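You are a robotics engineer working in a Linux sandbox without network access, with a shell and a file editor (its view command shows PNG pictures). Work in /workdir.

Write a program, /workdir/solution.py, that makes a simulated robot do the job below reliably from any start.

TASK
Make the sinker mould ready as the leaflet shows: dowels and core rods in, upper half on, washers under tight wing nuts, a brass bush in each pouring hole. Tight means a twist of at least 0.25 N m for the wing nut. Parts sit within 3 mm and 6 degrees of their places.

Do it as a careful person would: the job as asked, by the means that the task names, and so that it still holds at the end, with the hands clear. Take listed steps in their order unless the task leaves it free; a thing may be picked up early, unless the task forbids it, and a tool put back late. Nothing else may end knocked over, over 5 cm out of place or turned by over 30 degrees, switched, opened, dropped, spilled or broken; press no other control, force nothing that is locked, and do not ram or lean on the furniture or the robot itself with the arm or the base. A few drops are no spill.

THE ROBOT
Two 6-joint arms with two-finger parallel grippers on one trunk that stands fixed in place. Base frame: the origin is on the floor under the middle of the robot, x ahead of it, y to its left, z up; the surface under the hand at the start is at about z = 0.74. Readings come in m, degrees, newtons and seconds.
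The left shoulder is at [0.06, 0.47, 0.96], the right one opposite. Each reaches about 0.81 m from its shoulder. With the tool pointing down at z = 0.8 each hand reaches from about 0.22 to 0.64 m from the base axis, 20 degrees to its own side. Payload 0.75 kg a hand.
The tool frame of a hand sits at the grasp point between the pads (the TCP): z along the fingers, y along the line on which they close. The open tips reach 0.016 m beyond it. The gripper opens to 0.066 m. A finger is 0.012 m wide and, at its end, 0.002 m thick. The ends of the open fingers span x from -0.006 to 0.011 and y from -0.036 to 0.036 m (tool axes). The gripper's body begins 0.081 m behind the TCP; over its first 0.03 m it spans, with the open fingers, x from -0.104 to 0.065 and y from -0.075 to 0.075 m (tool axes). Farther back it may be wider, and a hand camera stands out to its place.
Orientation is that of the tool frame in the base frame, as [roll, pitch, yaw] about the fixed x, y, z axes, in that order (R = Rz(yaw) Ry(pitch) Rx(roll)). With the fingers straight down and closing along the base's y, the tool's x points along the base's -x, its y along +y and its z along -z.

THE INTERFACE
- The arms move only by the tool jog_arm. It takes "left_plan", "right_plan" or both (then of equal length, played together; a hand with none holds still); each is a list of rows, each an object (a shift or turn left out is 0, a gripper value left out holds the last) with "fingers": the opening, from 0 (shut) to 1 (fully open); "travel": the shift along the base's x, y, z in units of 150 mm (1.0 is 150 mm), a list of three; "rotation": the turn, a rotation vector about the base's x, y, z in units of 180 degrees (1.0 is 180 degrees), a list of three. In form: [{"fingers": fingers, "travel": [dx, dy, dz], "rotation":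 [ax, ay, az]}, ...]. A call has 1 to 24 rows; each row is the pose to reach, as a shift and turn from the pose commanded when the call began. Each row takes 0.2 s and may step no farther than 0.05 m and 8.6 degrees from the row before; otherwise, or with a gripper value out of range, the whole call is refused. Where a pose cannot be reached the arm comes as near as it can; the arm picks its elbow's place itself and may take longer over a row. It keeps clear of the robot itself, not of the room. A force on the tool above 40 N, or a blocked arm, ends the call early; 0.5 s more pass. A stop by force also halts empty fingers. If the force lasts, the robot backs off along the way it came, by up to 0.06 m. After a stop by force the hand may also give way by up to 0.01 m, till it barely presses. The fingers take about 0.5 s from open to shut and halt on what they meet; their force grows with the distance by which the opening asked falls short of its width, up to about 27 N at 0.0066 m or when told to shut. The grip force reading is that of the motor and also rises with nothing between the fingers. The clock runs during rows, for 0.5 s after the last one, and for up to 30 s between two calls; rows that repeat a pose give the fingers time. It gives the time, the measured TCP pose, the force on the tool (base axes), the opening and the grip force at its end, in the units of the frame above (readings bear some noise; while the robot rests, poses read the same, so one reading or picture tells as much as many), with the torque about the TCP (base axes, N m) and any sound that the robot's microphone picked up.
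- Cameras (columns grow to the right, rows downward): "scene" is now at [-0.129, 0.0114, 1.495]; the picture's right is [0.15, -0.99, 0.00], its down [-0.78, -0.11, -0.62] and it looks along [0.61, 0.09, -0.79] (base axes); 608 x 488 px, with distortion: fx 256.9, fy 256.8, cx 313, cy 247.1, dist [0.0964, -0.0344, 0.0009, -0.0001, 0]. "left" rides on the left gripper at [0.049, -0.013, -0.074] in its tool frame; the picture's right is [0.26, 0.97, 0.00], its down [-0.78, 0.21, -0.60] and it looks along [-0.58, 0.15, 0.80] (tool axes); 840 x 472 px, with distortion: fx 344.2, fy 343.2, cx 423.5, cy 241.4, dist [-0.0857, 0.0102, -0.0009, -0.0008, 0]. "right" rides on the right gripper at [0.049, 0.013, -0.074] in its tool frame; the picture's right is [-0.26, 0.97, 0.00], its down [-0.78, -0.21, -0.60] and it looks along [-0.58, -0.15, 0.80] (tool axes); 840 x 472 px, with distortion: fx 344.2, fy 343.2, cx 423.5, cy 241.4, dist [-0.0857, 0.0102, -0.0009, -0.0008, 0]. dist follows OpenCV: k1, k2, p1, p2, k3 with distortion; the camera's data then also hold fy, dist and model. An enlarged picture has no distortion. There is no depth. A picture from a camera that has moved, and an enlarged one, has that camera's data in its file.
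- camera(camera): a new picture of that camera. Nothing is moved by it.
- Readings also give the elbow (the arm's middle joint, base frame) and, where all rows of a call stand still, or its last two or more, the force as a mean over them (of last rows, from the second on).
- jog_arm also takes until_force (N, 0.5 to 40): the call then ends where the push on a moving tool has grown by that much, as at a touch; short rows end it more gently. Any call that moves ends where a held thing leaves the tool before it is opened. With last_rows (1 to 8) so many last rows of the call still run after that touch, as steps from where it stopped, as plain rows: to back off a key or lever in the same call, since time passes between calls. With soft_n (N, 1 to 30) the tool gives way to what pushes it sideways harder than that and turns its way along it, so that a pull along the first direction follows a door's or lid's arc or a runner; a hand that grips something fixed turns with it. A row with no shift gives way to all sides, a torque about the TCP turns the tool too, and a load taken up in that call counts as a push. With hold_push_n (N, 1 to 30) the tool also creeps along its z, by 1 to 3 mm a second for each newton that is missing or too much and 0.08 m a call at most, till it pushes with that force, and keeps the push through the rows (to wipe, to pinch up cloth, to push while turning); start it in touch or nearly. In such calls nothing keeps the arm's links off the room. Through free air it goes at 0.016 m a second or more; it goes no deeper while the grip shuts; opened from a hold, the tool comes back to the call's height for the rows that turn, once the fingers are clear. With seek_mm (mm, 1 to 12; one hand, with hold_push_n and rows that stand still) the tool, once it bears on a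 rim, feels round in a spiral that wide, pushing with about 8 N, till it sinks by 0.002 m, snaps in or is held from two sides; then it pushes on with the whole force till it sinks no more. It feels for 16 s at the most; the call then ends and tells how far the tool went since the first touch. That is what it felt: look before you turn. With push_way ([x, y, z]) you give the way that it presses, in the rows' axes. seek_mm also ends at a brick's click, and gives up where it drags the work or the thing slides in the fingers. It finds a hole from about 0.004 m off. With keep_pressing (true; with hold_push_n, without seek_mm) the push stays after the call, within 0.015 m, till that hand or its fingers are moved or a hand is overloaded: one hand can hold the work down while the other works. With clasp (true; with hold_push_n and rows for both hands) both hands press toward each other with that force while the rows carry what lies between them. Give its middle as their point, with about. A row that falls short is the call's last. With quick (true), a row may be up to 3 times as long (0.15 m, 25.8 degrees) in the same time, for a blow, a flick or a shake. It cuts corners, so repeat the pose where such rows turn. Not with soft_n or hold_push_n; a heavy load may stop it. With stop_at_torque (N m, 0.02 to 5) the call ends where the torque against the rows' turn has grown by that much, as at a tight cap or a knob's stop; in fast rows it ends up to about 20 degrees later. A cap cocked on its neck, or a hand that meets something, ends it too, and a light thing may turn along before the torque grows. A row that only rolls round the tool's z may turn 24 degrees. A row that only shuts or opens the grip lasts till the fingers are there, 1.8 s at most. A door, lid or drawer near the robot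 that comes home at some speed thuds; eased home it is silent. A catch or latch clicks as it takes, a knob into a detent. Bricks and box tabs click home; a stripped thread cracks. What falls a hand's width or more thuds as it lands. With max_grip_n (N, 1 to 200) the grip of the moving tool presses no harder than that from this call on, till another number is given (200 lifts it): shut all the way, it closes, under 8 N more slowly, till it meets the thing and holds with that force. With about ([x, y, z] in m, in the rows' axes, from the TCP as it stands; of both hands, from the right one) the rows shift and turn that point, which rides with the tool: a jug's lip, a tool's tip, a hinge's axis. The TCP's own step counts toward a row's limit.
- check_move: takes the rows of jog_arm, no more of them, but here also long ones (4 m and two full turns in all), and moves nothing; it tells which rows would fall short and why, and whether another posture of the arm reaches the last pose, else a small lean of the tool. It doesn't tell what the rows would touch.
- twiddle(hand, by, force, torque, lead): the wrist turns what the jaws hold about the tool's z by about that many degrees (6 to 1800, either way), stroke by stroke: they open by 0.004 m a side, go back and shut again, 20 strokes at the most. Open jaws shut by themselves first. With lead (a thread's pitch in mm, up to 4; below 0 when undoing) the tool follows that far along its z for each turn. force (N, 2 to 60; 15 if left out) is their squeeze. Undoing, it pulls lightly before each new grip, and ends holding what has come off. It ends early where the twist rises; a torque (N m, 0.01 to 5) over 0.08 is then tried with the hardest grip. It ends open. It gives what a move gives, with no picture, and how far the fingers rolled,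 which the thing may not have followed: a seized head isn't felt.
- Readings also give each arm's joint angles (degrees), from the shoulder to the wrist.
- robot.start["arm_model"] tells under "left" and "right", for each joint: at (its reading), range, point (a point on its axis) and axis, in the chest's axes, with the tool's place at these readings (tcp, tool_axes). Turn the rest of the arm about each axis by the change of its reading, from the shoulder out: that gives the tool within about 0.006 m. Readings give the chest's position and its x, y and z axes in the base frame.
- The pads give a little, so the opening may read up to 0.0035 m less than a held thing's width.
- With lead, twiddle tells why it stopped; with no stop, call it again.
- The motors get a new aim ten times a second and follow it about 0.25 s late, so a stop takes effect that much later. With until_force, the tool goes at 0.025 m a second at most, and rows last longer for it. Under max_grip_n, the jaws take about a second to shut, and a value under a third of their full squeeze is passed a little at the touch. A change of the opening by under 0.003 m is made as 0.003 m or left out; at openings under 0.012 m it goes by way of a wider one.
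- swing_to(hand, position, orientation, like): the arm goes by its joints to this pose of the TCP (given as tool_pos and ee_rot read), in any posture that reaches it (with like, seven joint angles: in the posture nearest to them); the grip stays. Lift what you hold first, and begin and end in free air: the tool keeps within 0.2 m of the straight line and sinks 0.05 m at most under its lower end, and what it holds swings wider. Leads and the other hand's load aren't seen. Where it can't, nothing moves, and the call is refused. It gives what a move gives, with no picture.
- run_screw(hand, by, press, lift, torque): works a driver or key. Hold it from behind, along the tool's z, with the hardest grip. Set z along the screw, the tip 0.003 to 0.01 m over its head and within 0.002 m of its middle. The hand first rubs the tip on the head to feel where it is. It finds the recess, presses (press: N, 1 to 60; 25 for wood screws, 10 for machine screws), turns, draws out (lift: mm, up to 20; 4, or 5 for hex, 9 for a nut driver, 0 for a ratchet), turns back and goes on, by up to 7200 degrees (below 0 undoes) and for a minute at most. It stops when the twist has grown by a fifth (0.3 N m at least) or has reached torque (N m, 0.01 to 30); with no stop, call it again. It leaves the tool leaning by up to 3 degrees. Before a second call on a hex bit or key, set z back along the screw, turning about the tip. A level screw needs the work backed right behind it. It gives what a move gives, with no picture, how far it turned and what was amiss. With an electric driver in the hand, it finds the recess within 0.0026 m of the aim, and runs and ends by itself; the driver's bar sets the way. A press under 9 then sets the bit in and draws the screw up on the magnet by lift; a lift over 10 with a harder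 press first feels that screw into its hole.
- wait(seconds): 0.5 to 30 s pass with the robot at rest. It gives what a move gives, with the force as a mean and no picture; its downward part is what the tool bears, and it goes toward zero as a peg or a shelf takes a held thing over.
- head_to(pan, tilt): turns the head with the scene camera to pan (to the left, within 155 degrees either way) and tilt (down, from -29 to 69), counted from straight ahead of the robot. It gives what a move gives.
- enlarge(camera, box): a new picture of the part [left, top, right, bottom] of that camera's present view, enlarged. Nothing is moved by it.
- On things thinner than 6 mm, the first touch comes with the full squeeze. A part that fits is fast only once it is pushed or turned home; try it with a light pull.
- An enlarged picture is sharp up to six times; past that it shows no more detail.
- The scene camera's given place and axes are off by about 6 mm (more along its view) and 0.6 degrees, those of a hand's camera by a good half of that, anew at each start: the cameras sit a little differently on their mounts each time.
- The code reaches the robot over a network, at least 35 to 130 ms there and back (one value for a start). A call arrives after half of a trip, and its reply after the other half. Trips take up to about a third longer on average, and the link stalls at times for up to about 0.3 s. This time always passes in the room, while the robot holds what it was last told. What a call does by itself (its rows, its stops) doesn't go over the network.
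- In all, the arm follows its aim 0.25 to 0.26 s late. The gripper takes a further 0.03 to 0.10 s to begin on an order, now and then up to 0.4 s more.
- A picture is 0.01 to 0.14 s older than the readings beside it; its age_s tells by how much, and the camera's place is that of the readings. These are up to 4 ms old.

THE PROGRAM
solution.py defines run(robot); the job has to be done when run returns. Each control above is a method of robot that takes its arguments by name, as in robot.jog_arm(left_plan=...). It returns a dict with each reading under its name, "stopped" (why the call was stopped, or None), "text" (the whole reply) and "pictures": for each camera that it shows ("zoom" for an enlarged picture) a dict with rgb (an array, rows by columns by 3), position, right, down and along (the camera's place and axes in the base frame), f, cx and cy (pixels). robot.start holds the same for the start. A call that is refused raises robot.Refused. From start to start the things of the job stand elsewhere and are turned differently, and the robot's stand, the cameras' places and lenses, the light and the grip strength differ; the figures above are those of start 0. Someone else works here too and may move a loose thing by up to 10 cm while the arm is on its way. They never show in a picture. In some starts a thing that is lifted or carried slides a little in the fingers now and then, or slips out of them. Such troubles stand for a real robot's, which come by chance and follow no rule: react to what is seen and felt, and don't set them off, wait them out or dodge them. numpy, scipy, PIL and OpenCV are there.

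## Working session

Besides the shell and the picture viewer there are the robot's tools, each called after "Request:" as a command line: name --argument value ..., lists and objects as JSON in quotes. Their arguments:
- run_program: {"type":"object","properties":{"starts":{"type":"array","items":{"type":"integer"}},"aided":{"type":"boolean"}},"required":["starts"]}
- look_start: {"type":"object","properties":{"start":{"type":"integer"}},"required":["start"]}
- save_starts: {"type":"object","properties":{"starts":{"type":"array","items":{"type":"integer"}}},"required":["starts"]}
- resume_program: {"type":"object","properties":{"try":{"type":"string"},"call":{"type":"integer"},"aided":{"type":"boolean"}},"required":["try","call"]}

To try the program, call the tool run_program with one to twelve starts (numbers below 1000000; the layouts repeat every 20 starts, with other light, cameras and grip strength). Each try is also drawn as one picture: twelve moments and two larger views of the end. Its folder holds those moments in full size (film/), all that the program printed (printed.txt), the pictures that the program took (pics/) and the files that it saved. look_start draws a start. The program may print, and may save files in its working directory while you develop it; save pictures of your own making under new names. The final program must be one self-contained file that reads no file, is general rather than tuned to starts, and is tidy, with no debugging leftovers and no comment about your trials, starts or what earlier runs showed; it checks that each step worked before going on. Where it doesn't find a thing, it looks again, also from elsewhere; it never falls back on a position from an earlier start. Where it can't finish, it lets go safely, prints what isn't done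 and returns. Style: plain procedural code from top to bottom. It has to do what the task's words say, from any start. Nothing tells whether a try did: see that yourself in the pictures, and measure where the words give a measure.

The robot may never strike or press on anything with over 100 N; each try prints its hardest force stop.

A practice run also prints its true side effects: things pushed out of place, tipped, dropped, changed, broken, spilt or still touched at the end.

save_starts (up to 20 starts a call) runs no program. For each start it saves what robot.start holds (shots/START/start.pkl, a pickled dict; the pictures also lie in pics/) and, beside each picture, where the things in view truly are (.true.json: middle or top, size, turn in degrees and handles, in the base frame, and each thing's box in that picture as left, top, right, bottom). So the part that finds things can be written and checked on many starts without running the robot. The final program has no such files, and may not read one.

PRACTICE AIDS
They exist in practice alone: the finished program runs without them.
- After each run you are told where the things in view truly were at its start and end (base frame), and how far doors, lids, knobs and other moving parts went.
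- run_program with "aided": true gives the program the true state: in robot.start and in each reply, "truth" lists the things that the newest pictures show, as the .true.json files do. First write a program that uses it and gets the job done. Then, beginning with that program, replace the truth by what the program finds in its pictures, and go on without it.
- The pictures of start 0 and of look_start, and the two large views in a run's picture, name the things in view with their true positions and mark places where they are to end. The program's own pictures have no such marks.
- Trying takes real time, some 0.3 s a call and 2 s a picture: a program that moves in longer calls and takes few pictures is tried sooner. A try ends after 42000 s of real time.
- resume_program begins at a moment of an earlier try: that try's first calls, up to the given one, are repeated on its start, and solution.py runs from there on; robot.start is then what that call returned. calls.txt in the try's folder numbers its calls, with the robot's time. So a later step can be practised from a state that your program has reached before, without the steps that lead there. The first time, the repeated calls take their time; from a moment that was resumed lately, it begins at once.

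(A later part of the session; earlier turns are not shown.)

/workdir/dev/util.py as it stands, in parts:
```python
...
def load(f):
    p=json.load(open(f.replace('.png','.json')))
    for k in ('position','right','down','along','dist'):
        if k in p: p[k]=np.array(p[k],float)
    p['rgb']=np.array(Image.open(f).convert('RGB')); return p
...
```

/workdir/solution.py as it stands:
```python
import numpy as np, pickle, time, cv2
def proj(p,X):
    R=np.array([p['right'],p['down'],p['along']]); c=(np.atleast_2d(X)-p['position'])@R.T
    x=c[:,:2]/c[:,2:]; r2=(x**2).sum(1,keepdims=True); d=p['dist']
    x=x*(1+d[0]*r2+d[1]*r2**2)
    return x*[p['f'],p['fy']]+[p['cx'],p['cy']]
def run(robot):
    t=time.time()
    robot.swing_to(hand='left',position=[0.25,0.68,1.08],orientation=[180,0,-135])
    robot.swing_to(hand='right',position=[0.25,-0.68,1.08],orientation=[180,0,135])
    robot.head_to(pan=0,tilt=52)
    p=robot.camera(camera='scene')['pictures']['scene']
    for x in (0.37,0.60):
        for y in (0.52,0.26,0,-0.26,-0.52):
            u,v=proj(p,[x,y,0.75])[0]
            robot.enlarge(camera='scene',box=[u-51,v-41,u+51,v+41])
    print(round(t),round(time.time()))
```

View /workdir/m.png

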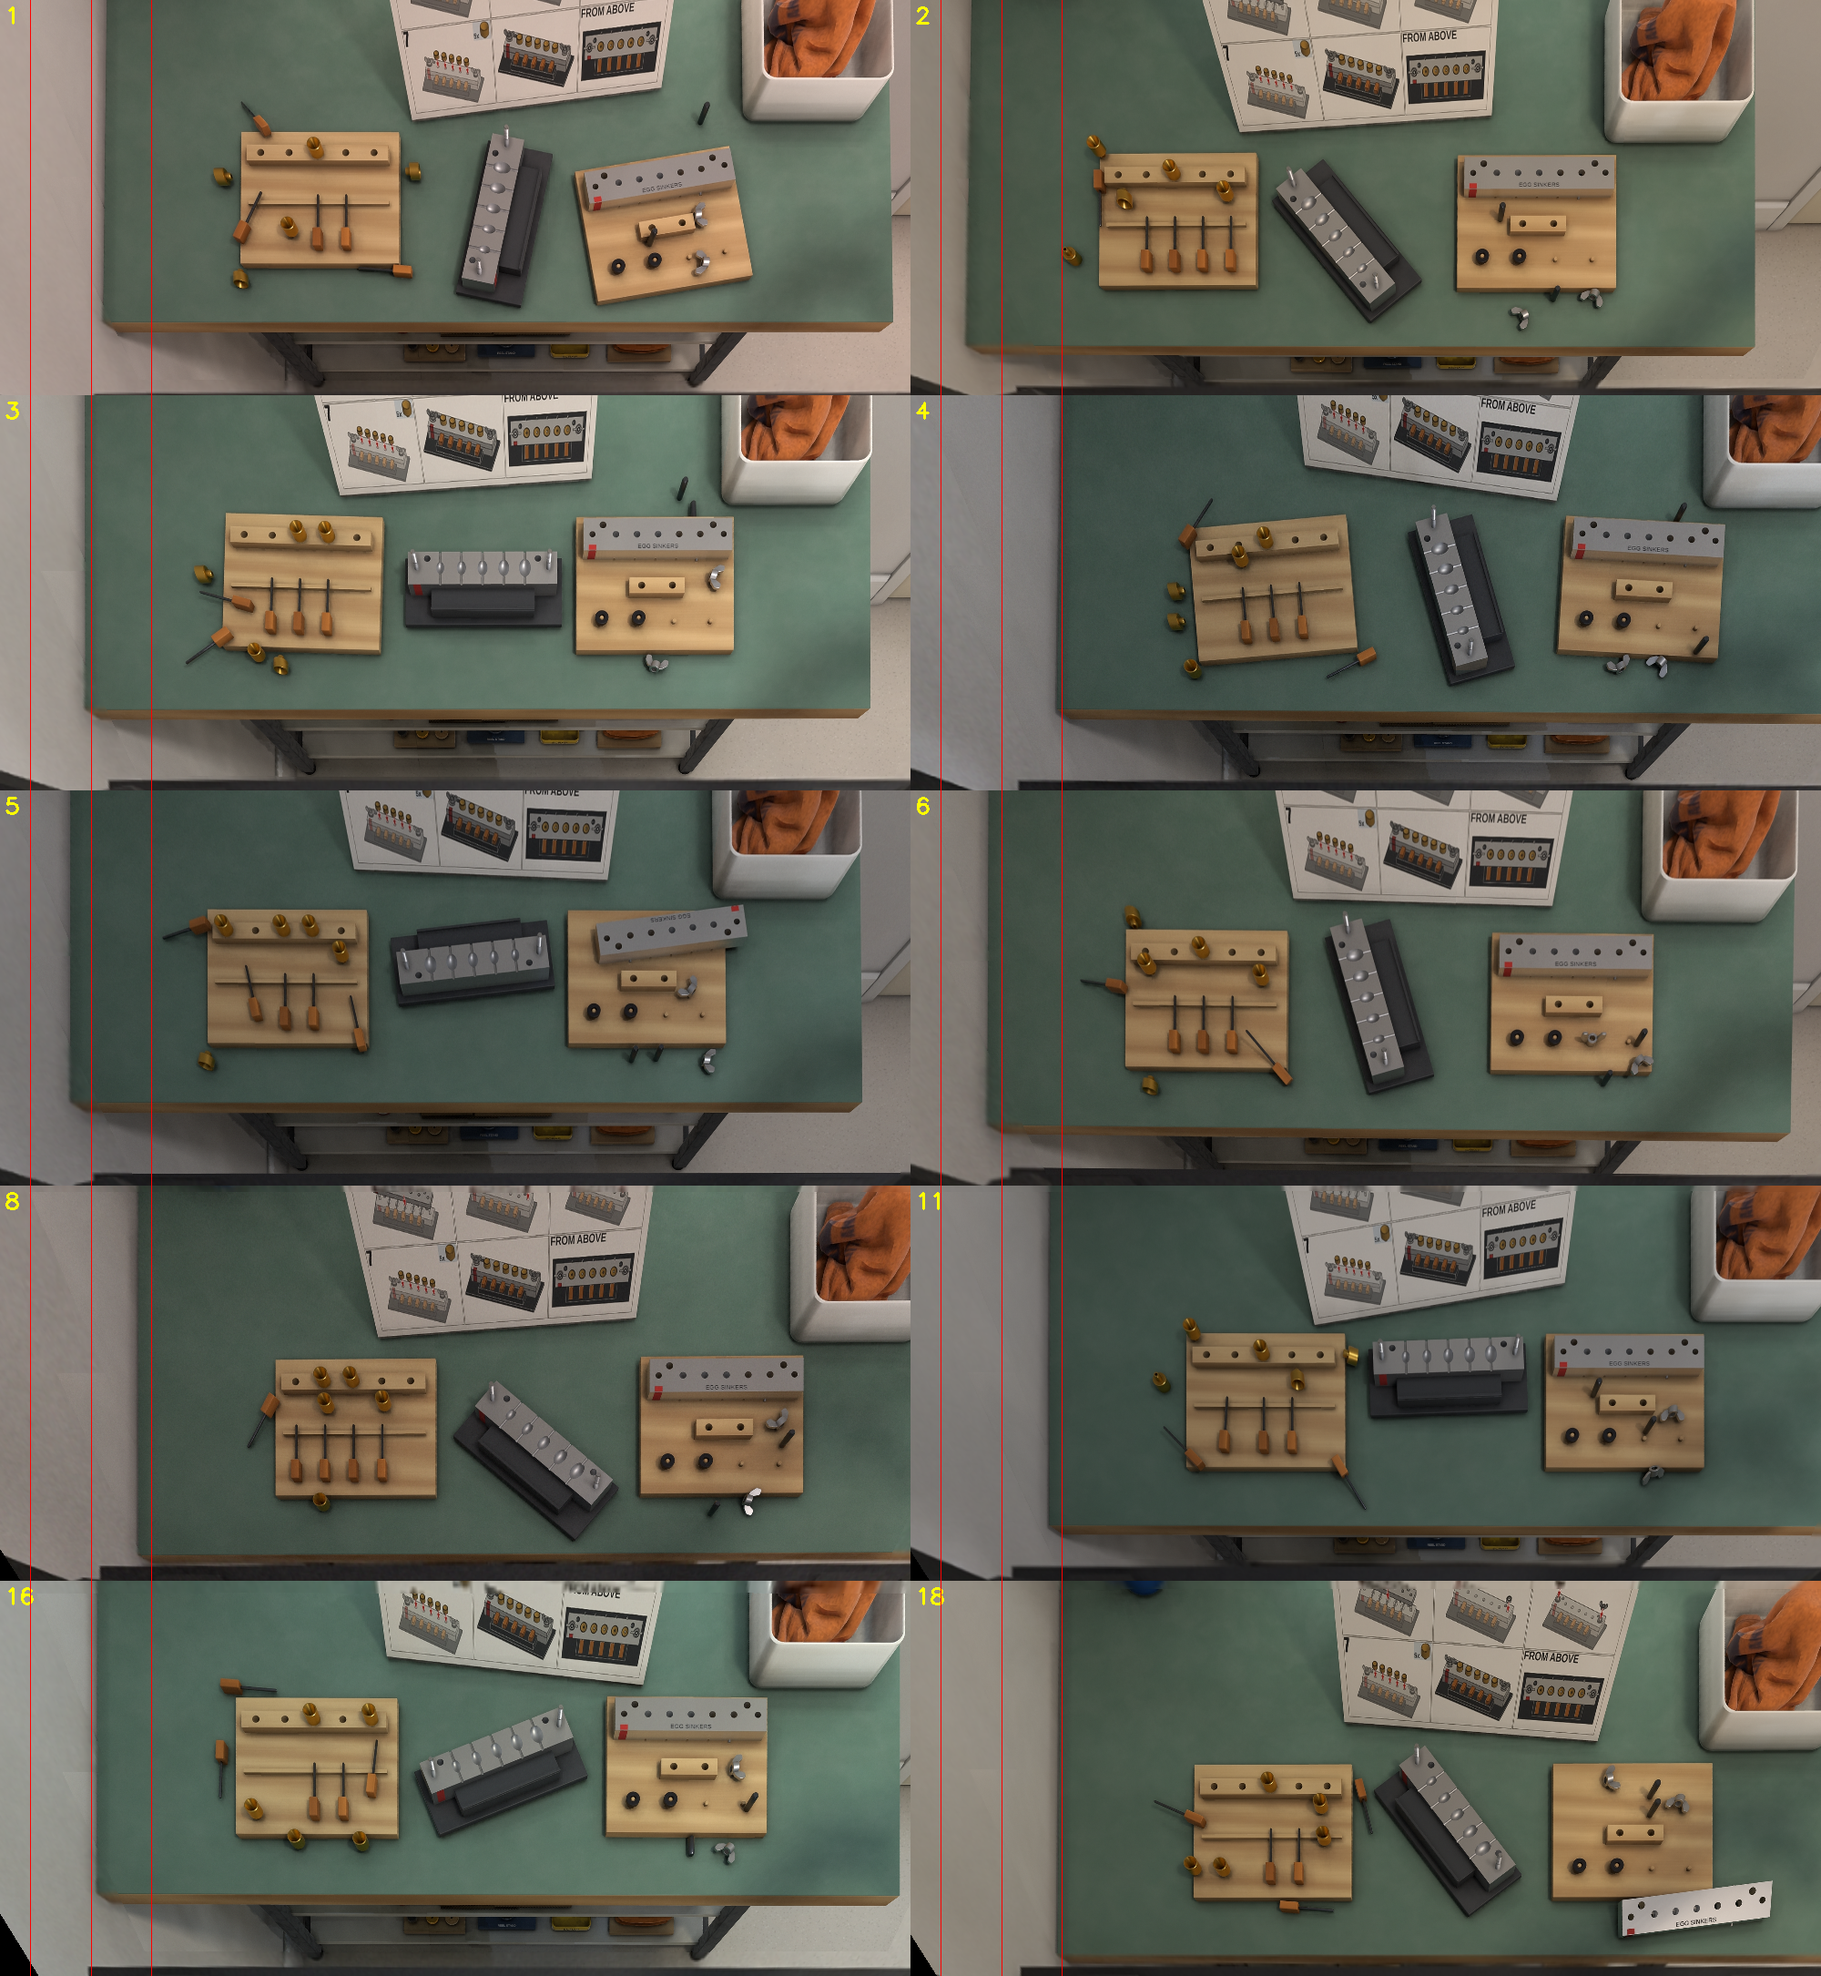

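```bash
cd /workdir/dev; python3 -c "
import pickle,numpy as np
from scipy.spatial.transform import Rotation as Ro
np.set_printoptions(precision=3,suppress=True,linewidth=200)
for s in list(range(20))+[20,1002]:
    d=pickle.load(open(f'../shots/{s}/start.pkl','rb'))
    h='left';p=d['pictures'][h];R=Ro.from_euler('xyz',d[h+'_ee_rot'],degrees=True).as_matrix()
    q=d['pictures']['scene']
    print(s,R.T@(p['position']-d[h+'_tool_pos']),R.T@p['along'],p['f'],p['dist'][0],p['rgb'].shape[:2],'|',q['position'],q['f'],q['rgb'].shape[:2],d['chest position'][2],np.array(d['left_tool_pos']),np.array(d['right_tool_pos']))
"
```

```text
0 [ 0.049 -0.013 -0.073] [-0.58   0.151  0.8  ] 344.2 -0.0857 (472, 840) | [-0.129  0.011  1.495] 256.9 (488, 608) 0.9601 [0.359 0.215 1.06 ] [ 0.28  -0.075  1.078]
1 [ 0.048 -0.012 -0.073] [-0.576  0.155  0.803] 344.2 -0.0857 (472, 840) | [-0.129  0.018  1.496] 261.8 (488, 608) 0.96 [0.407 0.247 1.036] [ 0.333 -0.12   0.984]
2 [ 0.049 -0.013 -0.073] [-0.577  0.153  0.802] 344.2 -0.0857 (472, 840) | [-0.134  0.02   1.492] 265.2 (488, 608) 0.9601 [0.438 0.355 0.989] [ 0.349 -0.061  1.009]
3 [ 0.049 -0.014 -0.073] [-0.579  0.153  0.801] 344.2 -0.0857 (472, 840) | [-0.128  0.002  1.496] 258.9 (488, 608) 0.96 [0.35  0.229 1.087] [ 0.336 -0.112  1.023]
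4 [ 0.049 -0.013 -0.073] [-0.576  0.153  0.803] 344.2 -0.0857 (472, 840) | [-0.12   0.003  1.507] 249.1 (488, 608) 0.96 [0.33  0.13  1.058] [ 0.317 -0.158  1.061]
5 [ 0.049 -0.013 -0.073] [-0.575  0.153  0.803] 344.2 -0.0857 (472, 840) | [-0.12   0.014  1.509] 240.6 (488, 608) 0.96 [0.334 0.251 1.076] [ 0.278 -0.083  1.045]
6 [ 0.049 -0.012 -0.073] [-0.577  0.153  0.802] 344.2 -0.0857 (472, 840) | [-0.14   0.004  1.483] 249.1 (488, 608) 0.9602 [0.366 0.203 1.02 ] [ 0.342 -0.091  1.039]
7 [ 0.049 -0.012 -0.073] [-0.578  0.152  0.802] 344.2 -0.0857 (472, 840) | [-0.141  0.017  1.483] 243.5 (488, 608) 0.9601 [0.316 0.16  1.03 ] [ 0.341 -0.096  1.03 ]
8 [ 0.049 -0.013 -0.073] [-0.578  0.152  0.802] 344.2 -0.0857 (472, 840) | [-0.133  0.     1.489] 284.7 (488, 608) 0.9601 [0.283 0.062 1.079] [ 0.41  -0.249  0.993]
9 [ 0.049 -0.013 -0.073] [-0.579  0.151  0.802] 344.2 -0.0857 (472, 840) | [-0.14   0.002  1.482] 278.5 (488, 608) 0.9601 [0.34  0.244 1.044] [ 0.28  -0.075  1.05 ]
10 [ 0.049 -0.012 -0.073] [-0.577  0.152  0.802] 344.2 -0.0857 (472, 840) | [-0.128 -0.007  1.495] 249.1 (488, 608) 0.9602 [0.326 0.137 1.048] [ 0.32  -0.151  1.026]
11 [ 0.049 -0.013 -0.073] [-0.576  0.152  0.803] 344.2 -0.0857 (472, 840) | [-0.123  0.009  1.503] 283.6 (488, 608) 0.9601 [0.397 0.13  0.959] [ 0.4   -0.212  1.013]
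12 [ 0.049 -0.013 -0.073] [-0.576  0.153  0.803] 344.2 -0.0857 (472, 840) | [-0.131 -0.009  1.492] 242.1 (488, 608) 0.9599 [0.281 0.073 1.085] [ 0.415 -0.209  0.988]
13 [ 0.048 -0.013 -0.073] [-0.577  0.154  0.802] 344.2 -0.0857 (472, 840) | [-0.118  0.005  1.512] 254.9 (488, 608) 0.96 [0.38  0.175 0.984] [ 0.331 -0.123  1.043]
14 [ 0.049 -0.013 -0.073] [-0.577  0.153  0.802] 344.2 -0.0857 (472, 840) | [-0.127 -0.006  1.494] 260.2 (488, 608) 0.9602 [0.283 0.065 1.079] [ 0.3   -0.188  1.083]
15 [ 0.048 -0.013 -0.073] [-0.578  0.153  0.802] 344.2 -0.0857 (472, 840) | [-0.144  0.018  1.48 ] 239.7 (488, 608) 0.9601 [0.353 0.226 1.081] [ 0.281 -0.073  1.058]
16 [ 0.049 -0.014 -0.073] [-0.577  0.153  0.802] 344.2 -0.0857 (472, 840) | [-0.117  0.003  1.514] 295.2 (488, 608) 0.9601 [0.333 0.12  1.024] [ 0.323 -0.145  1.044]
17 [ 0.049 -0.013 -0.073] [-0.578  0.154  0.802] 344.2 -0.0857 (472, 840) | [-0.13   0.001  1.493] 243.5 (488, 608) 0.96 [0.372 0.191 1.032] [ 0.334 -0.115  0.994]
18 [ 0.048 -0.013 -0.073] [-0.577  0.154  0.802] 344.2 -0.0857 (472, 840) | [-0.134 -0.006  1.489] 287.9 (488, 608) 0.9599 [0.274 0.096 1.079] [ 0.265 -0.118  1.091]
19 [ 0.049 -0.013 -0.073] [-0.576  0.155  0.803] 344.2 -0.0857 (472, 840) | [-0.123 -0.004  1.503] 264.8 (488, 608) 0.96 [0.323 0.145 1.046] [ 0.312 -0.168  1.058]
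20 [ 0.049 -0.013 -0.073] [-0.578  0.153  0.801] 344.2 -0.0857 (472, 840) | [-0.126 -0.005  1.498] 259.2 (488, 608) 0.96 [0.363 0.209 1.041] [ 0.342 -0.09   1.022]
1002 [ 0.048 -0.013 -0.073] [-0.576  0.153  0.803] 344.2 -0.0857 (472, 840) | [-0.134  0.02   1.491] 262.3 (488, 608) 0.9601 [0.401 0.318 0.987] [ 0.353 -0.026  0.981]
```

```bash
cd /workdir/dev; cat > logwrap.py <<'E'

class _Logged:
    def __init__(s, robot):
        s._r = robot; s.start = robot.start; s.Refused = robot.Refused; s._log = []
        s._add('start', {}, robot.start)
    def _add(s, n, k, r):
        d = {a: b for a, b in r.items() if a != 'pictures'}
        d['pictures'] = {c: {a: b for a, b in p.items() if a != 'rgb'} for c, p in r.get('pictures', {}).items()}
        s._log.append((n, k, d))
    def note(s, **k): s._log.append(('note', k, {}))
    def __getattr__(s, n):
        def f(**k):
            r = getattr(s._r, n)(**k); s._add(n, k, r); return r
        return f
_run = run
def run(robot):
    import pickle
    w = _Logged(robot)
    try: _run(w)
    finally: pickle.dump(w._log, open('log.pkl', 'wb'))
E
cat > kin.py <<'E'
import numpy as np
from scipy.spatial.transform import Rotation as Ro
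SIDE={'left':-1,'right':1}
def rot(ax,a): return Ro.from_rotvec(np.eye(3)[ax]*a).as_matrix()
R0=np.array([[0,0,1],[0,1,0],[-1,0,0.]])
def chain(h,q):
    s=SIDE[h]; P=[];A=[]
    p=np.array([0.06,-0.47*s,0.96]); P.append(p);A.append(np.array([0,0,s*1.]))
    R=rot(2,s*q[0]); P.append(p);A.append(R[:,1])
    R=R@rot(1,q[1]); p=p+R@[0.06,0,0.3]; P.append(p);A.append(R[:,1])
    R=R@rot(1,q[2]-np.pi/2); p=p+R@[0.3,0,0]; P.append(p);A.append(s*R[:,0])
    R=R@rot(0,s*q[3]); P.append(p);A.append(R[:,1])
    R=R@rot(1,q[4]); P.append(p);A.append(s*R[:,0])
    R=R@rot(0,s*q[5]); p=p+R@[0.2,0,0]
    return p,R@R0,np.array(P),np.array(A)
def jac(h,q):
    p,R,P,A=chain(h,q); return np.vstack([np.cross(A,p-P).T,A.T])
def ik(h,p,R,q):
    q=np.array(q,float)
    for _ in range(20):
        a,B,P,A=chain(h,q); e=np.r_[p-a,Ro.from_matrix(R@B.T).as_rotvec()]
        d=np.linalg.solve(jac(h,q),e); q+=d*min(1,0.4/np.abs(d).max()) if np.abs(d).max()>0 else 0
        if np.abs(d).max()<1e-8: break
    return q
def read(r,h):
    return np.array(r[h+'_tool_pos']),Ro.from_euler('xyz',r[h+'_ee_rot'],degrees=True).as_matrix(),np.radians(np.delete(r[h+'_joint angles'],2))
E
cat > exp1.py <<'E'
DOWN=np.diag([-1.,1,-1])
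def ori(yaw,tilt=0,roll=0): return rot(2,np.radians(yaw))@rot(1,np.radians(tilt))@rot(0,np.radians(roll))@DOWN
def proj(p,X):
    R=np.array([p['right'],p['down'],p['along']]); c=(np.atleast_2d(X)-p['position'])@R.T
    x=c[:,:2]/c[:,2:]; r2=(x**2).sum(1,keepdims=True); d=p['dist']
    x=x*(1+d[0]*r2+d[1]*r2**2)
    return x*[p['f'],p['fy']]+[p['cx'],p['cy']]
def run(robot):
    cmd={}
    rng=np.random.default_rng(1)
    def go(h,p,R,n=None,hold=0,**k):
        p=np.array(p,float); p0,R0_=cmd[h]; d=p-p0; w=Ro.from_matrix(R@R0_.T).as_rotvec()
        n=n or int(max(1,np.ceil(np.linalg.norm(d)/0.03),np.ceil(np.degrees(np.linalg.norm(w))/8)))
        rows=[dict(travel=list(d*min(i,n)/n/0.15),rotation=list(w*min(i,n)/n/np.pi),**k) for i in range(1,n+1+hold)]
        r=robot.jog_arm(**{h+'_plan':rows}); cmd[h]=(p,R); robot.note(h=h,p=p,R=R)
        if r['stopped']: print('STOP',h,p,r['stopped']); raise SystemError
        return r
    for h in SIDE:
        p=[0.25,-0.47*SIDE[h],1.05]
        r=robot.swing_to(hand=h,position=p,orientation=[180,0,180]); cmd[h]=(np.array(p),DOWN); robot.note(h=h,p=cmd[h][0],R=DOWN)
    robot.head_to(pan=0,tilt=52)
    sc=robot.camera(camera='scene')['pictures']['scene']
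    def zoom(X):
        u,v=proj(sc,X)[0]; robot.enlarge(camera='scene',box=[u-51,v-41,u+51,v+41])
    B=np.array(robot.start['truth'][0]['centre'])
    for y in (0.3,0,-0.29): zoom(B+[0,y,0])
    for h in SIDE:
        s=SIDE[h]
        for dx,dy,z,yaw,tilt,roll in [(-.05,-.3*s,.98,0,25,0),(-.03,-.3*s,.88,30*s,10,0),(-.08,-.3*s,.88,-60*s,0,0),(-.05,-.3*s,.88,-60*s,40,0),(-.05,-.15*s,.95,0,20,0),(-.03,0,.95,0,30,0),(-.04,0,.87,0,0,0),(-.04,0,.87,40*s,0,0),(-.04,0,.87,90*s,0,0),(-.04,0,.87,140*s,0,0),(-.02,0,.87,185*s,0,0),(-.04,0,.88,120*s,30,0),(-.04,0,.88,60*s,35,0),(-.06,-.05*s,.88,50*s,-30,0),(-.1,0,.88,0,-30,0),(-.06,0,.88,0,0,30),(-.06,0,.88,0,0,-30),(-.04,0,.87,-45*s,0,0),(-.04,0,.87,-100*s,0,0),(-.04,0,.88,-70*s,30,0),(-.04,0,.87,0,0,0)]:
            go(h,[B[0]+dx,B[1]+dy,z],ori(yaw,tilt,roll),hold=2)
            robot.camera(camera=h)
        zoom(cmd[h][0]); go(h,*cmd[h],hold=4,fingers=0.0); robot.camera(camera=h); zoom(cmd[h][0]); go(h,*cmd[h],hold=4,fingers=0.4); robot.camera(camera=h);go(h,*cmd[h],hold=4,fingers=1.0)
        for ax in range(3):
            for k in [1]*6+[-1]*9:
                go(h,cmd[h][0]+np.eye(3)[ax]*0.0015*k,cmd[h][1])
                if ax==1 and h=='left': robot.camera(camera=h)
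        for k in [1]*4+[-1]*6: go(h,cmd[h][0],rot(2,np.radians(k*0.7))@cmd[h][1])
        for k in range(3): robot.wait(seconds=0.5);robot.note(h=h,p=cmd[h][0],R=cmd[h][1])
        go(h,[0.25,-0.47*s,1.05],DOWN)
E
cat kin.py exp1.py logwrap.py > ../solution.py
```

```text
(no output)
```

Request:
run_program --starts '[3,23,43,63]' --aided true

```text
start 3: the program ran to its end; ended at 215 s after 238 calls; force stops 0; side effects: none; picture: runs/005_start3/film.png
truly, at the start (base frame, m): sinker mould base middle [0.529, 0.058, 0.77], turned -90.0 degrees; core rod middle [0.509, 0.48, 0.758], turned -16.0 degrees; brass sprue bush middle [0.424, 0.432, 0.751], turned -97.0 degrees; core rod middle [0.5, 0.406, 0.758], turned -92.0 degrees; brass sprue bush middle [0.409, 0.394, 0.751], turned 88.0 degrees; core rod middle [0.498, 0.36, 0.758], turned -92.0 degrees; brass sprue bush middle [0.609, 0.356, 0.765], turned -92.0 degrees; core rod middle [0.497, 0.314, 0.758], turned -92.0 degrees; brass sprue bush middle [0.608, 0.31, 0.765], turned -92.0 degrees; core rod middle [0.43, 0.51, 0.758], turned 36.0 degrees; brass sprue bush middle [0.557, 0.519, 0.751], turned -177.0 degrees; upper mould half middle [0.605, -0.225, 0.76], turned -90.0 degrees; steel dowel middle [0.666, -0.29, 0.745], turned 90.0 degrees; thick washer middle [0.475, -0.135, 0.761], turned -90.0 degrees; steel dowel middle [0.692, -0.269, 0.755], turned -62.0 degrees; thick washer middle [0.475, -0.195, 0.761], turned -90.0 degrees
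truly, at the end (base frame, m): sinker mould base middle [0.529, 0.058, 0.77], turned -90.0 degrees; core rod middle [0.509, 0.48, 0.758], turned -16.0 degrees; brass sprue bush middle [0.424, 0.432, 0.751], turned -97.0 degrees; core rod middle [0.5, 0.406, 0.758], turned -92.0 degrees; brass sprue bush middle [0.409, 0.394, 0.751], turned 88.0 degrees; core rod middle [0.498, 0.36, 0.758], turned -92.0 degrees; brass sprue bush middle [0.609, 0.356, 0.765], turned -92.0 degrees; core rod middle [0.497, 0.314, 0.758], turned -92.0 degrees; brass sprue bush middle [0.608, 0.31, 0.765], turned -92.0 degrees; core rod middle [0.43, 0.51, 0.758], turned 36.0 degrees; brass sprue bush middle [0.557, 0.519, 0.751], turned -177.0 degrees; upper mould half middle [0.605, -0.225, 0.76], turned -90.0 degrees; thick washer middle [0.475, -0.135, 0.761], turned -90.0 degrees; steel dowel middle [0.692, -0.269, 0.755], turned -62.0 degrees; thick washer middle [0.475, -0.195, 0.761], turned -90.0 degrees; wing nut middle [0.41, -0.227, 0.748], turned 71.0 degrees

start 23: the program ran to its end; ended at 231 s after 238 calls; force stops 0; side effects: none; picture: runs/005_start23/film.png
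truly, at the start (base frame, m): sinker mould base middle [0.529, 0.058, 0.77], turned -90.0 degrees; core rod middle [0.509, 0.48, 0.758], turned -16.0 degrees; brass sprue bush middle [0.424, 0.432, 0.751], turned -97.0 degrees; core rod middle [0.5, 0.406, 0.758], turned -92.0 degrees; brass sprue bush middle [0.409, 0.394, 0.751], turned 88.0 degrees; core rod middle [0.498, 0.36, 0.758], turned -92.0 degrees; brass sprue bush middle [0.609, 0.356, 0.765], turned -92.0 degrees; core rod middle [0.497, 0.314, 0.758], turned -92.0 degrees; brass sprue bush middle [0.608, 0.31, 0.765], turned -92.0 degrees; core rod middle [0.43, 0.51, 0.758], turned 36.0 degrees; brass sprue bush middle [0.557, 0.519, 0.751], turned -177.0 degrees; upper mould half middle [0.605, -0.225, 0.76], turned -90.0 degrees; steel dowel middle [0.666, -0.29, 0.745], turned 90.0 degrees; thick washer middle [0.475, -0.135, 0.761], turned -90.0 degrees; steel dowel middle [0.692, -0.269, 0.755], turned -62.0 degrees; thick washer middle [0.475, -0.195, 0.761], turned -90.0 degrees
truly, at the end (base frame, m): sinker mould base middle [0.529, 0.058, 0.77], turned -90.0 degrees; core rod middle [0.509, 0.48, 0.758], turned -16.0 degrees; brass sprue bush middle [0.424, 0.432, 0.751], turned -97.0 degrees; core rod middle [0.5, 0.406, 0.758], turned -92.0 degrees; brass sprue bush middle [0.409, 0.394, 0.751], turned 88.0 degrees; core rod middle [0.498, 0.36, 0.758], turned -92.0 degrees; brass sprue bush middle [0.609, 0.356, 0.765], turned -92.0 degrees; core rod middle [0.497, 0.314, 0.758], turned -92.0 degrees; brass sprue bush middle [0.608, 0.31, 0.765], turned -92.0 degrees; core rod middle [0.43, 0.51, 0.758], turned 36.0 degrees; brass sprue bush middle [0.557, 0.519, 0.751], turned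 -177.0 degrees; upper mould half middle [0.605, -0.225, 0.76], turned -90.0 degrees; steel dowel middle [0.666, -0.29, 0.745], turned 90.0 degrees; thick washer middle [0.475, -0.135, 0.761], turned -90.0 degrees; steel dowel middle [0.692, -0.269, 0.755], turned -62.0 degrees; thick washer middle [0.475, -0.195, 0.761], turned -90.0 degrees

start 43: the program ran to its end; ended at 226 s after 238 calls; force stops 0; side effects: none; picture: runs/005_start43/film.png
truly, at the start (base frame, m): sinker mould base middle [0.529, 0.058, 0.77], turned -90.0 degrees; core rod middle [0.509, 0.48, 0.758], turned -16.0 degrees; brass sprue bush middle [0.424, 0.432, 0.751], turned -97.0 degrees; core rod middle [0.5, 0.406, 0.758], turned -92.0 degrees; brass sprue bush middle [0.409, 0.394, 0.751], turned 88.0 degrees; core rod middle [0.498, 0.36, 0.758], turned -92.0 degrees; brass sprue bush middle [0.609, 0.356, 0.765], turned -92.0 degrees; core rod middle [0.497, 0.314, 0.758], turned -92.0 degrees; brass sprue bush middle [0.608, 0.31, 0.765], turned -92.0 degrees; core rod middle [0.43, 0.51, 0.758], turned 36.0 degrees; brass sprue bush middle [0.557, 0.519, 0.751], turned -177.0 degrees; upper mould half middle [0.605, -0.225, 0.76], turned -90.0 degrees; steel dowel middle [0.666, -0.29, 0.745], turned 90.0 degrees; thick washer middle [0.475, -0.135, 0.761], turned -90.0 degrees; steel dowel middle [0.692, -0.269, 0.755], turned -62.0 degrees; thick washer middle [0.475, -0.195, 0.761], turned -90.0 degrees
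truly, at the end (base frame, m): sinker mould base middle [0.529, 0.058, 0.77], turned -90.0 degrees; core rod middle [0.509, 0.48, 0.758], turned -16.0 degrees; brass sprue bush middle [0.424, 0.432, 0.751], turned -97.0 degrees; core rod middle [0.5, 0.406, 0.758], turned -92.0 degrees; brass sprue bush middle [0.409, 0.394, 0.751], turned 88.0 degrees; core rod middle [0.498, 0.36, 0.758], turned -92.0 degrees; brass sprue bush middle [0.609, 0.356, 0.765], turned -92.0 degrees; core rod middle [0.497, 0.314, 0.758], turned -92.0 degrees; brass sprue bush middle [0.608, 0.31, 0.765], turned -92.0 degrees; core rod middle [0.43, 0.51, 0.758], turned 36.0 degrees; brass sprue bush middle [0.557, 0.519, 0.751], turned -177.0 degrees; upper mould half middle [0.605, -0.225, 0.76], turned -90.0 degrees; steel dowel middle [0.666, -0.29, 0.745], turned 90.0 degrees; thick washer middle [0.475, -0.135, 0.761], turned -90.0 degrees; steel dowel middle [0.692, -0.269, 0.755], turned -62.0 degrees; thick washer middle [0.475, -0.195, 0.761], turned -90.0 degrees

start 63: the program ran to its end; ended at 229 s after 238 calls; force stops 0; side effects: none; picture: runs/005_start63/film.png
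truly, at the start (base frame, m): sinker mould base middle [0.529, 0.058, 0.77], turned -90.0 degrees; core rod middle [0.509, 0.48, 0.758], turned -16.0 degrees; brass sprue bush middle [0.424, 0.432, 0.751], turned -97.0 degrees; core rod middle [0.5, 0.406, 0.758], turned -92.0 degrees; brass sprue bush middle [0.409, 0.394, 0.751], turned 88.0 degrees; core rod middle [0.498, 0.36, 0.758], turned -92.0 degrees; brass sprue bush middle [0.609, 0.356, 0.765], turned -92.0 degrees; core rod middle [0.497, 0.314, 0.758], turned -92.0 degrees; brass sprue bush middle [0.608, 0.31, 0.765], turned -92.0 degrees; core rod middle [0.43, 0.51, 0.758], turned 36.0 degrees; brass sprue bush middle [0.557, 0.519, 0.751], turned -177.0 degrees; upper mould half middle [0.605, -0.225, 0.76], turned -90.0 degrees; steel dowel middle [0.666, -0.29, 0.745], turned 90.0 degrees; thick washer middle [0.475, -0.135, 0.761], turned -90.0 degrees; steel dowel middle [0.692, -0.269, 0.755], turned -62.0 degrees; thick washer middle [0.475, -0.195, 0.761], turned -90.0 degrees
truly, at the end (base frame, m): sinker mould base middle [0.529, 0.058, 0.77], turned -90.0 degrees; core rod middle [0.509, 0.48, 0.758], turned -16.0 degrees; brass sprue bush middle [0.424, 0.432, 0.751], turned -97.0 degrees; core rod middle [0.5, 0.406, 0.758], turned -92.0 degrees; brass sprue bush middle [0.409, 0.394, 0.751], turned 88.0 degrees; core rod middle [0.498, 0.36, 0.758], turned -92.0 degrees; brass sprue bush middle [0.609, 0.356, 0.765], turned -92.0 degrees; core rod middle [0.497, 0.314, 0.758], turned -92.0 degrees; brass sprue bush middle [0.608, 0.31, 0.765], turned -92.0 degrees; core rod middle [0.43, 0.51, 0.758], turned 36.0 degrees; brass sprue bush middle [0.557, 0.519, 0.751], turned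 -177.0 degrees; upper mould half middle [0.605, -0.225, 0.76], turned -90.0 degrees; thick washer middle [0.475, -0.135, 0.761], turned -90.0 degrees; steel dowel middle [0.692, -0.269, 0.755], turned -62.0 degrees; thick washer middle [0.475, -0.195, 0.761], turned -90.0 degrees; wing nut middle [0.41, -0.227, 0.748], turned 71.0 degrees
```

```bash
cd /workdir/dev; ls ../runs/005_start3; ls ../runs/005_start3/pics | wc -l
cat > an1.py <<'E'
from kin import *
import pickle,sys
np.set_printoptions(precision=2,suppress=True,linewidth=200)
for st in sys.argv[1:]:
  L=pickle.load(open(f'../runs/005_start{st}/log.pkl','rb'))
  prev={}
  for i,(n,k,r) in enumerate(L):
    if n=='note' and k['h']=='left':
        h=k['h'];r=L[i-1][2];p,R,q=read(r,h);qm=ik(h,p,R,q);qc=ik(h,k['p'],k['R'],q)
        tau=jac(h,qm).T@np.r_[r[h+'_wrist_force'],r[h+'_moment']]
        print(np.round(np.abs(np.degrees(qm-q)).max(),2),'dq',np.degrees(qm-prev.get(h,qm)),'off',np.degrees(qc-qm),'tau',tau)
        prev[h]=qm
E
python3 an1.py 3 | tr -s ' '
```

```text
calls.txt
film
film.png
log.pkl
pics
printed.txt
solution.py
144
0.1 dq [0. 0. 0. 0. 0. 0.] off [-0.32 -0.97 0.12 0.19 -0.15 -0.42] tau [-0.01 0.03 -2.3 -0.03 -1.07 0.03]
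0.15 dq [ 12.22 65.11 -60.94 5.67 19.86 13.15] off [ 0. -0.05 -1.21 0.18 0.61 -0.09] tau [ 0.51 1.17 3.69 -0.06 2.23 0.02]
0.16 dq [ 2.89 -0.07 19.64 -7.96 -32.42 -26.91] off [-0.01 -2.41 -0.14 -0.08 0.06 -0.51] tau [-0.06 -0.25 -3.86 -0.01 -2.68 0.04]
0.15 dq [ 0.5 -14.53 22.95 2.67 -18.4 89.07] off [ 0.13 -2.19 -0.07 -0.19 0.05 0.34] tau [-0.16 0.44 -2.75 -0.03 -1.83 -0.03]
0.12 dq [-15.71 15.37 -18.49 33.5 25.1 -25.35] off [-0.15 -0.22 -0.79 0.28 0.44 -0.26] tau [ 1.33 0.42 3.03 -0.58 1.87 -0.01]
0.12 dq [ 27.89 10.22 -39.08 -23.59 22.83 -20.11] off [ 0.14 -0.08 -1.36 -0.25 0.79 -0.27] tau [ 0.09 1.59 4.05 -0.24 3.16 0.01]
0.19 dq [ 2.49 14.9 -27.97 2.83 14.4 5.39] off [6.5 2.27 0.19 3.11 1.08 5.7 ] tau [-0.31 0.59 1.5 -0.24 2.07 0.04]
0.18 dq [ 6.78 -25.17 63.16 -18.16 -60.81 3.97] off [ 6.45 30.43 -62.6 5.23 35.49 4.22] tau [-0.06 -0.2 -3.79 -0.11 -2.58 -0.02]
0.1 dq [ -1.84 -1.04 1.7 5.77 -2.23 -44.13] off [ 8.29 31.46 -64.3 -0.54 37.72 8.35] tau [ 0.71 -0.11 -3.37 0.22 -2.29 -0.02]
0.17 dq [ -2.34 -0.07 -2.74 6.54 4.4 -55.17] off [ 10.63 31.53 -61.56 -7.08 33.32 13.52] tau [ 0.6 1.22 3.7 -0.05 2.14 -0.02]
0.15 dq [ -0.49 4.65 -8.39 0.54 10.55 -49.47] off [ 11.13 26.88 -53.17 -7.62 22.77 13. ] tau [ 0.24 -0.19 1.04 0.14 1.04 0.05]
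0.13 dq [ 0.1 7.46 -13.78 -3.8 10.65 -43.45] off [ 9.72 22.84 -45.8 -3.82 15.12 10.14] tau [ 0.08 1.53 4.05 -0.05 2.85 0.03]
0.14 dq [ 10.89 -5.28 12.17 -25.43 -6.65 81.93] off [ 9.05 23.95 -45.97 -5.17 24.99 0.31] tau [-0.14 1.47 1.96 0.42 0.78 -0. ]
0.12 dq [ -4.31 21.94 -42.01 11.1 38.21 47.17] off [ 6.64 1.68 -0.12 4.02 5.56 9.29] tau [-0.61 1.97 3.54 -0.02 3.39 0.02]
0.22 dq [-13.49 -46.98 91.44 60.72 -97.09 -44.65] off [ 13.71 11.26 -25.7 -40.16 11.64 50.5 ] tau [-0.44 1.04 -2.17 0.12 -0.89 -0.06]
0.22 dq [ 26.14 1.88 -5.25 -103.33 17.69 159.98] off [ 4.81 17.08 -33.97 21.51 15.96 -18.55] tau [-1.29 -0.04 2.71 0.29 1.38 -0.08]
0.13 dq [ -4.62 27.11 -50.48 27.24 53.89 -43. ] off [ 3.95 23.48 -45.97 8.04 26.96 -1.42] tau [-0.69 0.34 2.62 0.2 2.1 -0.02]
0.13 dq [-18.83 -20.33 38.6 60.79 -50.87 -42.19] off [ 8.74 14.6 -29.87 -5.54 13.98 16.45] tau [-0.61 0.53 -2.92 0.26 -1.72 -0.06]
0.13 dq [ 9.98 11.69 -26.28 -43.12 28.89 79.74] off [ 5.27 29.39 -57.56 8.19 28.06 2.47] tau [-0.65 1.35 3.92 0.04 2.33 -0.03]
0.09 dq [-0.77 5.04 -9.08 2.99 10.55 52.12] off [ 6.04 24.35 -48.48 5.2 17.51 5.35] tau [-0.32 1.46 4.03 0.06 2.56 -0.01]
0.16 dq [-10.45 -4.74 12.05 28.82 -12.72 -50.44] off [ 7.12 13.74 -27.38 6.7 6.66 9.1 ] tau [-0.5 -0.12 -3.39 0.33 -2.59 0.02]
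0.11 dq [ 9.92 -1.49 2.3 -28.61 -5.53 -48.36] off [ 6.57 30.57 -62.83 4.98 35.75 4.15] tau [-0.27 -0.49 -4.09 -0.06 -2.7 0.1 ]
0.11 dq [ 0.09 -0.16 0.2 -0.23 -0.14 0.01] off [ 6.48 30.73 -63.03 5.21 35.89 4.14] tau [ 0.25 1. -1.24 0.02 -1.44 -0.05]
0.12 dq [ 0.02 -0.04 0.01 -0. 0.03 0.02] off [ 6.46 30.78 -63.05 5.21 35.86 4.12] tau [-0.59 0.67 -1.8 -0.27 -1.69 -0.02]
0.15 dq [-0.02 -0.07 0.02 0.09 -0.02 -0.07] off [ 6.48 30.85 -63.07 5.12 35.88 4.19] tau [ 0.01 1.62 -0.05 0.02 -0.82 -0. ]
0.13 dq [-0.02 -0.01 -0.02 0. 0.03 -0.02] off [ 6.4 34.43 -70.23 5.12 39.45 4.11] tau [-0.22 2.05 1.7 0.02 0.27 0.03]
0.15 dq [ 0.01 0. -0.18 -0.07 0.11 0.13] off [ 6.28 45.55 -92.46 5.19 50.64 3.88] tau [0.16 1.99 2.21 0.14 0.68 0.02]
0.15 dq [-0.13 -0.02 -0.4 -0.01 0.05 -0.15] off [ 6.32 23.26 -46.96 5.2 27.79 3.93] tau [0.27 1.83 2.47 0.22 0.94 0.01]
0.16 dq [-0.03 0.01 -0.49 -0.03 0.25 -0.05] off [ 6.25 30.94 -61.97 5.23 35.35 3.88] tau [0.09 2.19 3.07 0.17 1.3 0.03]
0.2 dq [-0.12 -0.02 -0.36 0.06 0.09 -0.18] off [ 6.27 25.1 -49.73 5.17 29.24 3.96] tau [0. 1.37 3.06 0.11 1.6 0.02]
0.1 dq [-0.12 0.03 -0.23 -0.05 0.12 -0.11] off [ 6.29 43.68 -87.04 5.22 48.07 3.97] tau [-0.07 1.27 3.16 0.09 1.72 -0.01]
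0.11 dq [-0.06 -0. -0.19 0.1 0.12 -0.12] off [ 6.45 38.78 -76.99 5.12 42.98 4.19] tau [-0.09 0.35 1.47 -0.04 0.85 -0.03]
0.09 dq [ 0.01 0.01 -0.02 -0. 0.01 0.01] off [ 6.54 39.35 -78.18 5.12 43.6 4.28] tau [-0.2 0.24 -0.33 -0.12 -0.37 -0.05]
0.14 dq [ 0.17 -0.05 0.3 -0.12 -0.05 0.15] off [ 6.46 23.3 -46.02 5.24 27.28 4.23] tau [ 0.2 -0.61 -2.26 -0.03 -1.31 -0.02]
0.1 dq [ 0.02 0.04 0.32 0.11 -0.06 -0.01] off [ 6.55 31.07 -62.15 5.13 35.34 4.34] tau [-0.1 -0.74 -2.83 -0.16 -1.65 0. ]
0.1 dq [ 0.08 0.01 0.52 -0.06 -0.24 0.15] off [ 6.56 30.98 -62.53 5.2 35.53 4.29] tau [ 0. -0.41 -3.01 -0.13 -1.91 -0.02]
0.16 dq [ 0.1 -0.07 0.23 -0.02 -0.15 0.12] off [ 6.56 30.92 -62.55 5.21 35.59 4.27] tau [ 0.17 -0.56 -3.08 -0.09 -1.91 -0.05]
0.18 dq [ 0.15 -0.02 0.43 0.1 -0.1 0.13] off [ 6.51 29.52 -60.16 5.12 34.29 4.24] tau [ 0.13 -0.58 -3.55 -0.08 -2.25 -0.03]
0.24 dq [ 0.04 -0.07 0.68 -0.06 -0.33 0.12] off [ 6.57 28.5 -58.68 5.18 33.54 4.22] tau [-0.21 -0.27 -3.86 -0.21 -2.59 -0.02]
0.13 dq [ 0.13 -0.09 0.09 0.06 0.09 0.1 ] off [ 6.54 27.67 -56.95 5.11 32.55 4.23] tau [-0.33 -0.2 -3.78 -0.21 -2.51 -0. ]
0.17 dq [ 0.04 -0.1 0.35 -0.09 -0.33 0.11] off [ 6.39 26.98 -55.74 5.2 32.11 4.02] tau [ 0.56 -0.74 -4.43 0.07 -2.85 0.02]
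0.12 dq [ 0. -0.15 0.12 0. 0.03 -0. ] off [ 6.29 26.41 -54.45 5.2 31.39 3.91] tau [ 0.21 -0.37 -3.65 0.04 -2.4 0.03]
0.2 dq [-0.12 -0.26 0.51 -0.01 -0.25 0. ] off [ 6.31 26.01 -53.67 5.21 31.01 3.81] tau [ 0.68 -0.21 -3.64 0.17 -2.46 0.04]
0.14 dq [-0.18 -0.15 0.25 0.01 -0.11 -0.18] off [ 6.38 25.55 -52.71 5.2 30.53 3.88] tau [ 0.18 -0.29 -3.74 -0.04 -2.46 0.02]
0.15 dq [-0.15 -0.07 0.16 0.01 -0.11 -0.15] off [ 6.43 25.03 -51.74 5.2 30.08 3.92] tau [ 0.31 -0.33 -3.65 0.01 -2.4 0.04]
0.13 dq [-0.13 -0.18 0.34 -0. -0.17 -0.11] off [ 6.45 24.66 -51.01 5.2 29.73 3.92] tau [ 0.45 -0.13 -3.55 0.05 -2.4 0.02]
0.09 dq [-0. -0.03 0.04 -0. -0.01 -0. ] off [ 6.56 25.25 -52.12 5.2 30.26 4.03] tau [-0.2 0.09 -2.64 -0.12 -1.85 0.04]
0.19 dq [-0.01 -0.08 0.1 0.01 -0.16 -0.01] off [ 6.67 25.9 -53.35 5.19 30.98 4.15] tau [-0.19 1.28 -0.54 -0.07 -0.91 -0.01]
0.15 dq [ 0.09 -0.01 -0.04 0. 0.05 -0.01] off [ 6.68 26.53 -54.51 5.18 31.51 4.27] tau [0.01 1.69 1.08 0.09 0.01 0.02]
0.12 dq [ 0.26 0.05 -0.21 -0.01 0.18 0.25] off [ 6.52 27.14 -55.6 5.19 31.97 4.12] tau [-0.13 2.72 2.62 0.1 0.69 0. ]
0.15 dq [ 0.08 -0.05 -0.37 0.05 0.14 0.03] off [ 6.55 27.91 -56.64 5.15 32.52 4.19] tau [0.08 2.47 2.91 0.2 0.98 0.02]
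0.06 dq [ 0.1 0.01 -0.4 -0.05 0.18 0.1 ] off [ 6.55 28.69 -57.79 5.19 33.1 4.2 ] tau [-0.13 1.83 2.87 0.1 1.23 -0.01]
0.14 dq [ 0.27 -0.02 -0.16 -0.09 0.13 0.3 ] off [ 6.38 29.6 -59.39 5.28 33.84 4.01] tau [-0.56 1.94 2.74 -0.08 1.1 -0.01]
0.13 dq [ 0.07 -0.03 -0.31 0.1 0.14 0.09] off [ 6.42 30.67 -61.16 5.17 34.73 4.02] tau [-0.43 2.07 3.04 0.02 1.26 -0.01]
0.13 dq [ 0.11 0. -0.52 -0.04 0.3 0.1 ] off [ 6.41 32.01 -63.31 5.22 35.76 4.03] tau [-0.41 0.99 2.66 -0.03 1.45 -0.03]
0.13 dq [ 0. 0.02 -0.05 0. 0.03 -0. ] off [ 6.41 32.3 -64.16 5.22 36.32 4.03] tau [-0.33 1.69 2.87 0.01 1.3 -0.05]
0.16 dq [-0.02 -0.09 0.02 -0.01 0.2 -0.02] off [ 6.43 32.77 -65.25 5.23 36.79 4.05] tau [ 0.22 2.02 3.31 0.17 1.48 -0.04]
0.17 dq [ 0. 0.02 -0.08 -0.01 0.2 0. ] off [ 6.43 33.31 -66.56 5.24 37.43 4.05] tau [-0. 1.52 2.28 0.1 0.91 -0.02]
0.19 dq [ 0.08 0.07 -0.17 -0.01 0.25 0.08] off [ 6.34 34.36 -68.95 5.25 38.61 3.97] tau [-0.45 2.15 2.86 0.02 1.1 0.03]
0.12 dq [-0.02 -0.01 -0.03 0.08 0.12 -0.06] off [ 6.36 34.23 -68.91 5.17 38.63 4.03] tau [-0.24 1.46 1.66 -0.02 0.49 -0.01]
0.15 dq [ 0.02 -0.03 -0.33 -0.07 0.42 0.03] off [ 6.34 28.65 -57.53 5.24 32.77 4. ] tau [-0.58 2.15 2.45 -0.09 0.81 0. ]
0.15 dq [ 0. 0.01 -0.06 0. 0.05 -0. ] off [ 6.34 32.5 -65. 5.24 36.38 4.01] tau [-0.21 2.15 2.79 0.07 1.19 0.01]
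0.14 dq [ 0. -0. -0.03 0.01 -0.11 -0.01] off [ 6.34 34.39 -68.5 5.23 38.13 4.01] tau [ 0.19 -0.27 -0.85 0.01 -0.35 -0.04]
0.13 dq [ 0. -0.02 -0.05 0.02 -0.06 -0.01] off [ 6.34 33.29 -65.88 5.21 36.77 4.03] tau [-0.23 0.16 -0.03 0. 0.12 0.03]
0.16 dq [ 0.01 -0.03 0.08 0.03 -0.47 0. ] off [ 6.32 32.77 -64.57 5.18 36.39 4.02] tau [ 0.3 -1.6 -2.77 0.06 -1.28 0.01]
0.16 dq [ 0.04 -0. 0.03 -0.08 -0.1 0.08] off [ 6.29 32.38 -63.53 5.25 35.81 3.94] tau [-0.19 -1.29 -1.85 -0.12 -0.69 -0.05]
0.18 dq [-0.05 -0.02 0.17 0.1 -0.36 -0.08] off [ 6.34 32.1 -62.8 5.16 35.58 4.03] tau [-0.02 -1.51 -2.44 -0.06 -1.04 -0.01]
0.2 dq [ 0.03 -0.02 0.08 -0.08 -0.14 0.08] off [ 6.31 31.87 -62.1 5.24 35.18 3.95] tau [-0.21 -1.26 -1.95 -0.12 -0.78 0. ]
0.15 dq [-0.01 0.06 -0.03 0.01 -0.17 -0.01] off [ 6.31 31.6 -61.36 5.23 34.85 3.96] tau [-0.4 -1.26 -2.03 -0.16 -0.85 0.04]
0.14 dq [-0. 0.01 0.11 0.01 -0.26 0. ] off [ 6.32 31.41 -60.83 5.22 34.65 3.95] tau [ 0.18 -2.06 -2.04 0.01 -0.53 0.01]
0.11 dq [ 0.03 0.02 0.27 -0.21 -0.41 0.56] off [ 6.28 31.38 -61.1 5.43 35.06 4.1 ] tau [-0.28 -1.3 -1.96 -0.1 -0.76 0. ]
0.13 dq [-0.04 -0.02 0.12 0.06 0.26 0.73] off [ 6.32 31.41 -61.21 5.37 34.79 4.06] tau [ 0.01 0.03 2.08 -0.03 1.36 -0.05]
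0.12 dq [ 0.03 0.04 -0.06 -0.22 0.07 0.73] off [ 6.29 31.37 -61.16 5.59 34.73 4.03] tau [-0.2 -1.06 0.11 -0.01 0.56 0.03]
0.16 dq [ 0.11 -0.04 0.09 -0.2 -0.02 1.31] off [ 6.18 31.4 -61.25 5.79 34.75 3.43] tau [-0.13 1. 3.32 0.04 1.94 -0.01]
0.05 dq [-0.03 0.08 -0.13 0.14 0.21 -0.7 ] off [ 6.21 31.33 -61.12 5.65 34.54 3.42] tau [-0.49 -0.17 0.81 -0.05 0.82 0.06]
0.07 dq [ 0.02 0.02 -0.03 -0.03 0.03 -0.56] off [ 6.19 31.31 -61.09 5.68 34.51 3.29] tau [-0.14 -0.15 1.01 0.06 0.96 0.04]
0.11 dq [ 0.02 0.03 -0.03 -0.03 0.01 -0.56] off [ 6.17 31.28 -61.06 5.71 34.49 3.15] tau [-0.53 -0.16 0.91 -0.07 0.75 0.06]
0.16 dq [-0.01 -0.05 0.1 0.27 -0.4 -1.02] off [ 6.17 31.33 -61.16 5.45 34.89 3.47] tau [ 0.18 -0.93 -1.23 -0.09 -0.39 -0.02]
0.23 dq [ 0.06 0. 0. 0.06 0.21 -0.86] off [ 6.11 31.33 -61.16 5.39 34.69 3.63] tau [ 0.28 0.92 2.62 0.13 1.42 -0.03]
0.16 dq [-0.03 0.01 -0.01 0.02 -0.01 -0.24] off [ 6.14 31.32 -61.15 5.37 34.7 3.17] tau [-0.56 -0.3 0.12 -0.08 0.25 0.05]
0.16 dq [ 0. 0.01 0.01 -0. -0.01 0. ] off [ 6.14 31.32 -61.15 5.37 34.71 3.17] tau [-0.46 -0.2 0.37 -0.01 0.41 0.08]
0.17 dq [ 0. 0.01 0.01 -0. -0.01 0. ] off [ 6.14 31.31 -61.16 5.37 34.73 3.17] tau [ 0.3 -0.31 0.32 0.16 0.44 0.03]
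0.13 dq [-0.03 0.01 0.03 0.08 -0.37 -0.56] off [ 6.17 31.29 -61.19 5.29 35.1 3.73] tau [ 0.74 -1.64 -2.15 0.09 -0.77 -0. ]
0.16 dq [-75.94 -65.14 41.65 9.85 24. -77.49] off [37.66 -0.02 -1.84 -4.56 6.55 38.16] tau [ 0.01 1.05 1.59 -0.1 -0.24 0.01]
```

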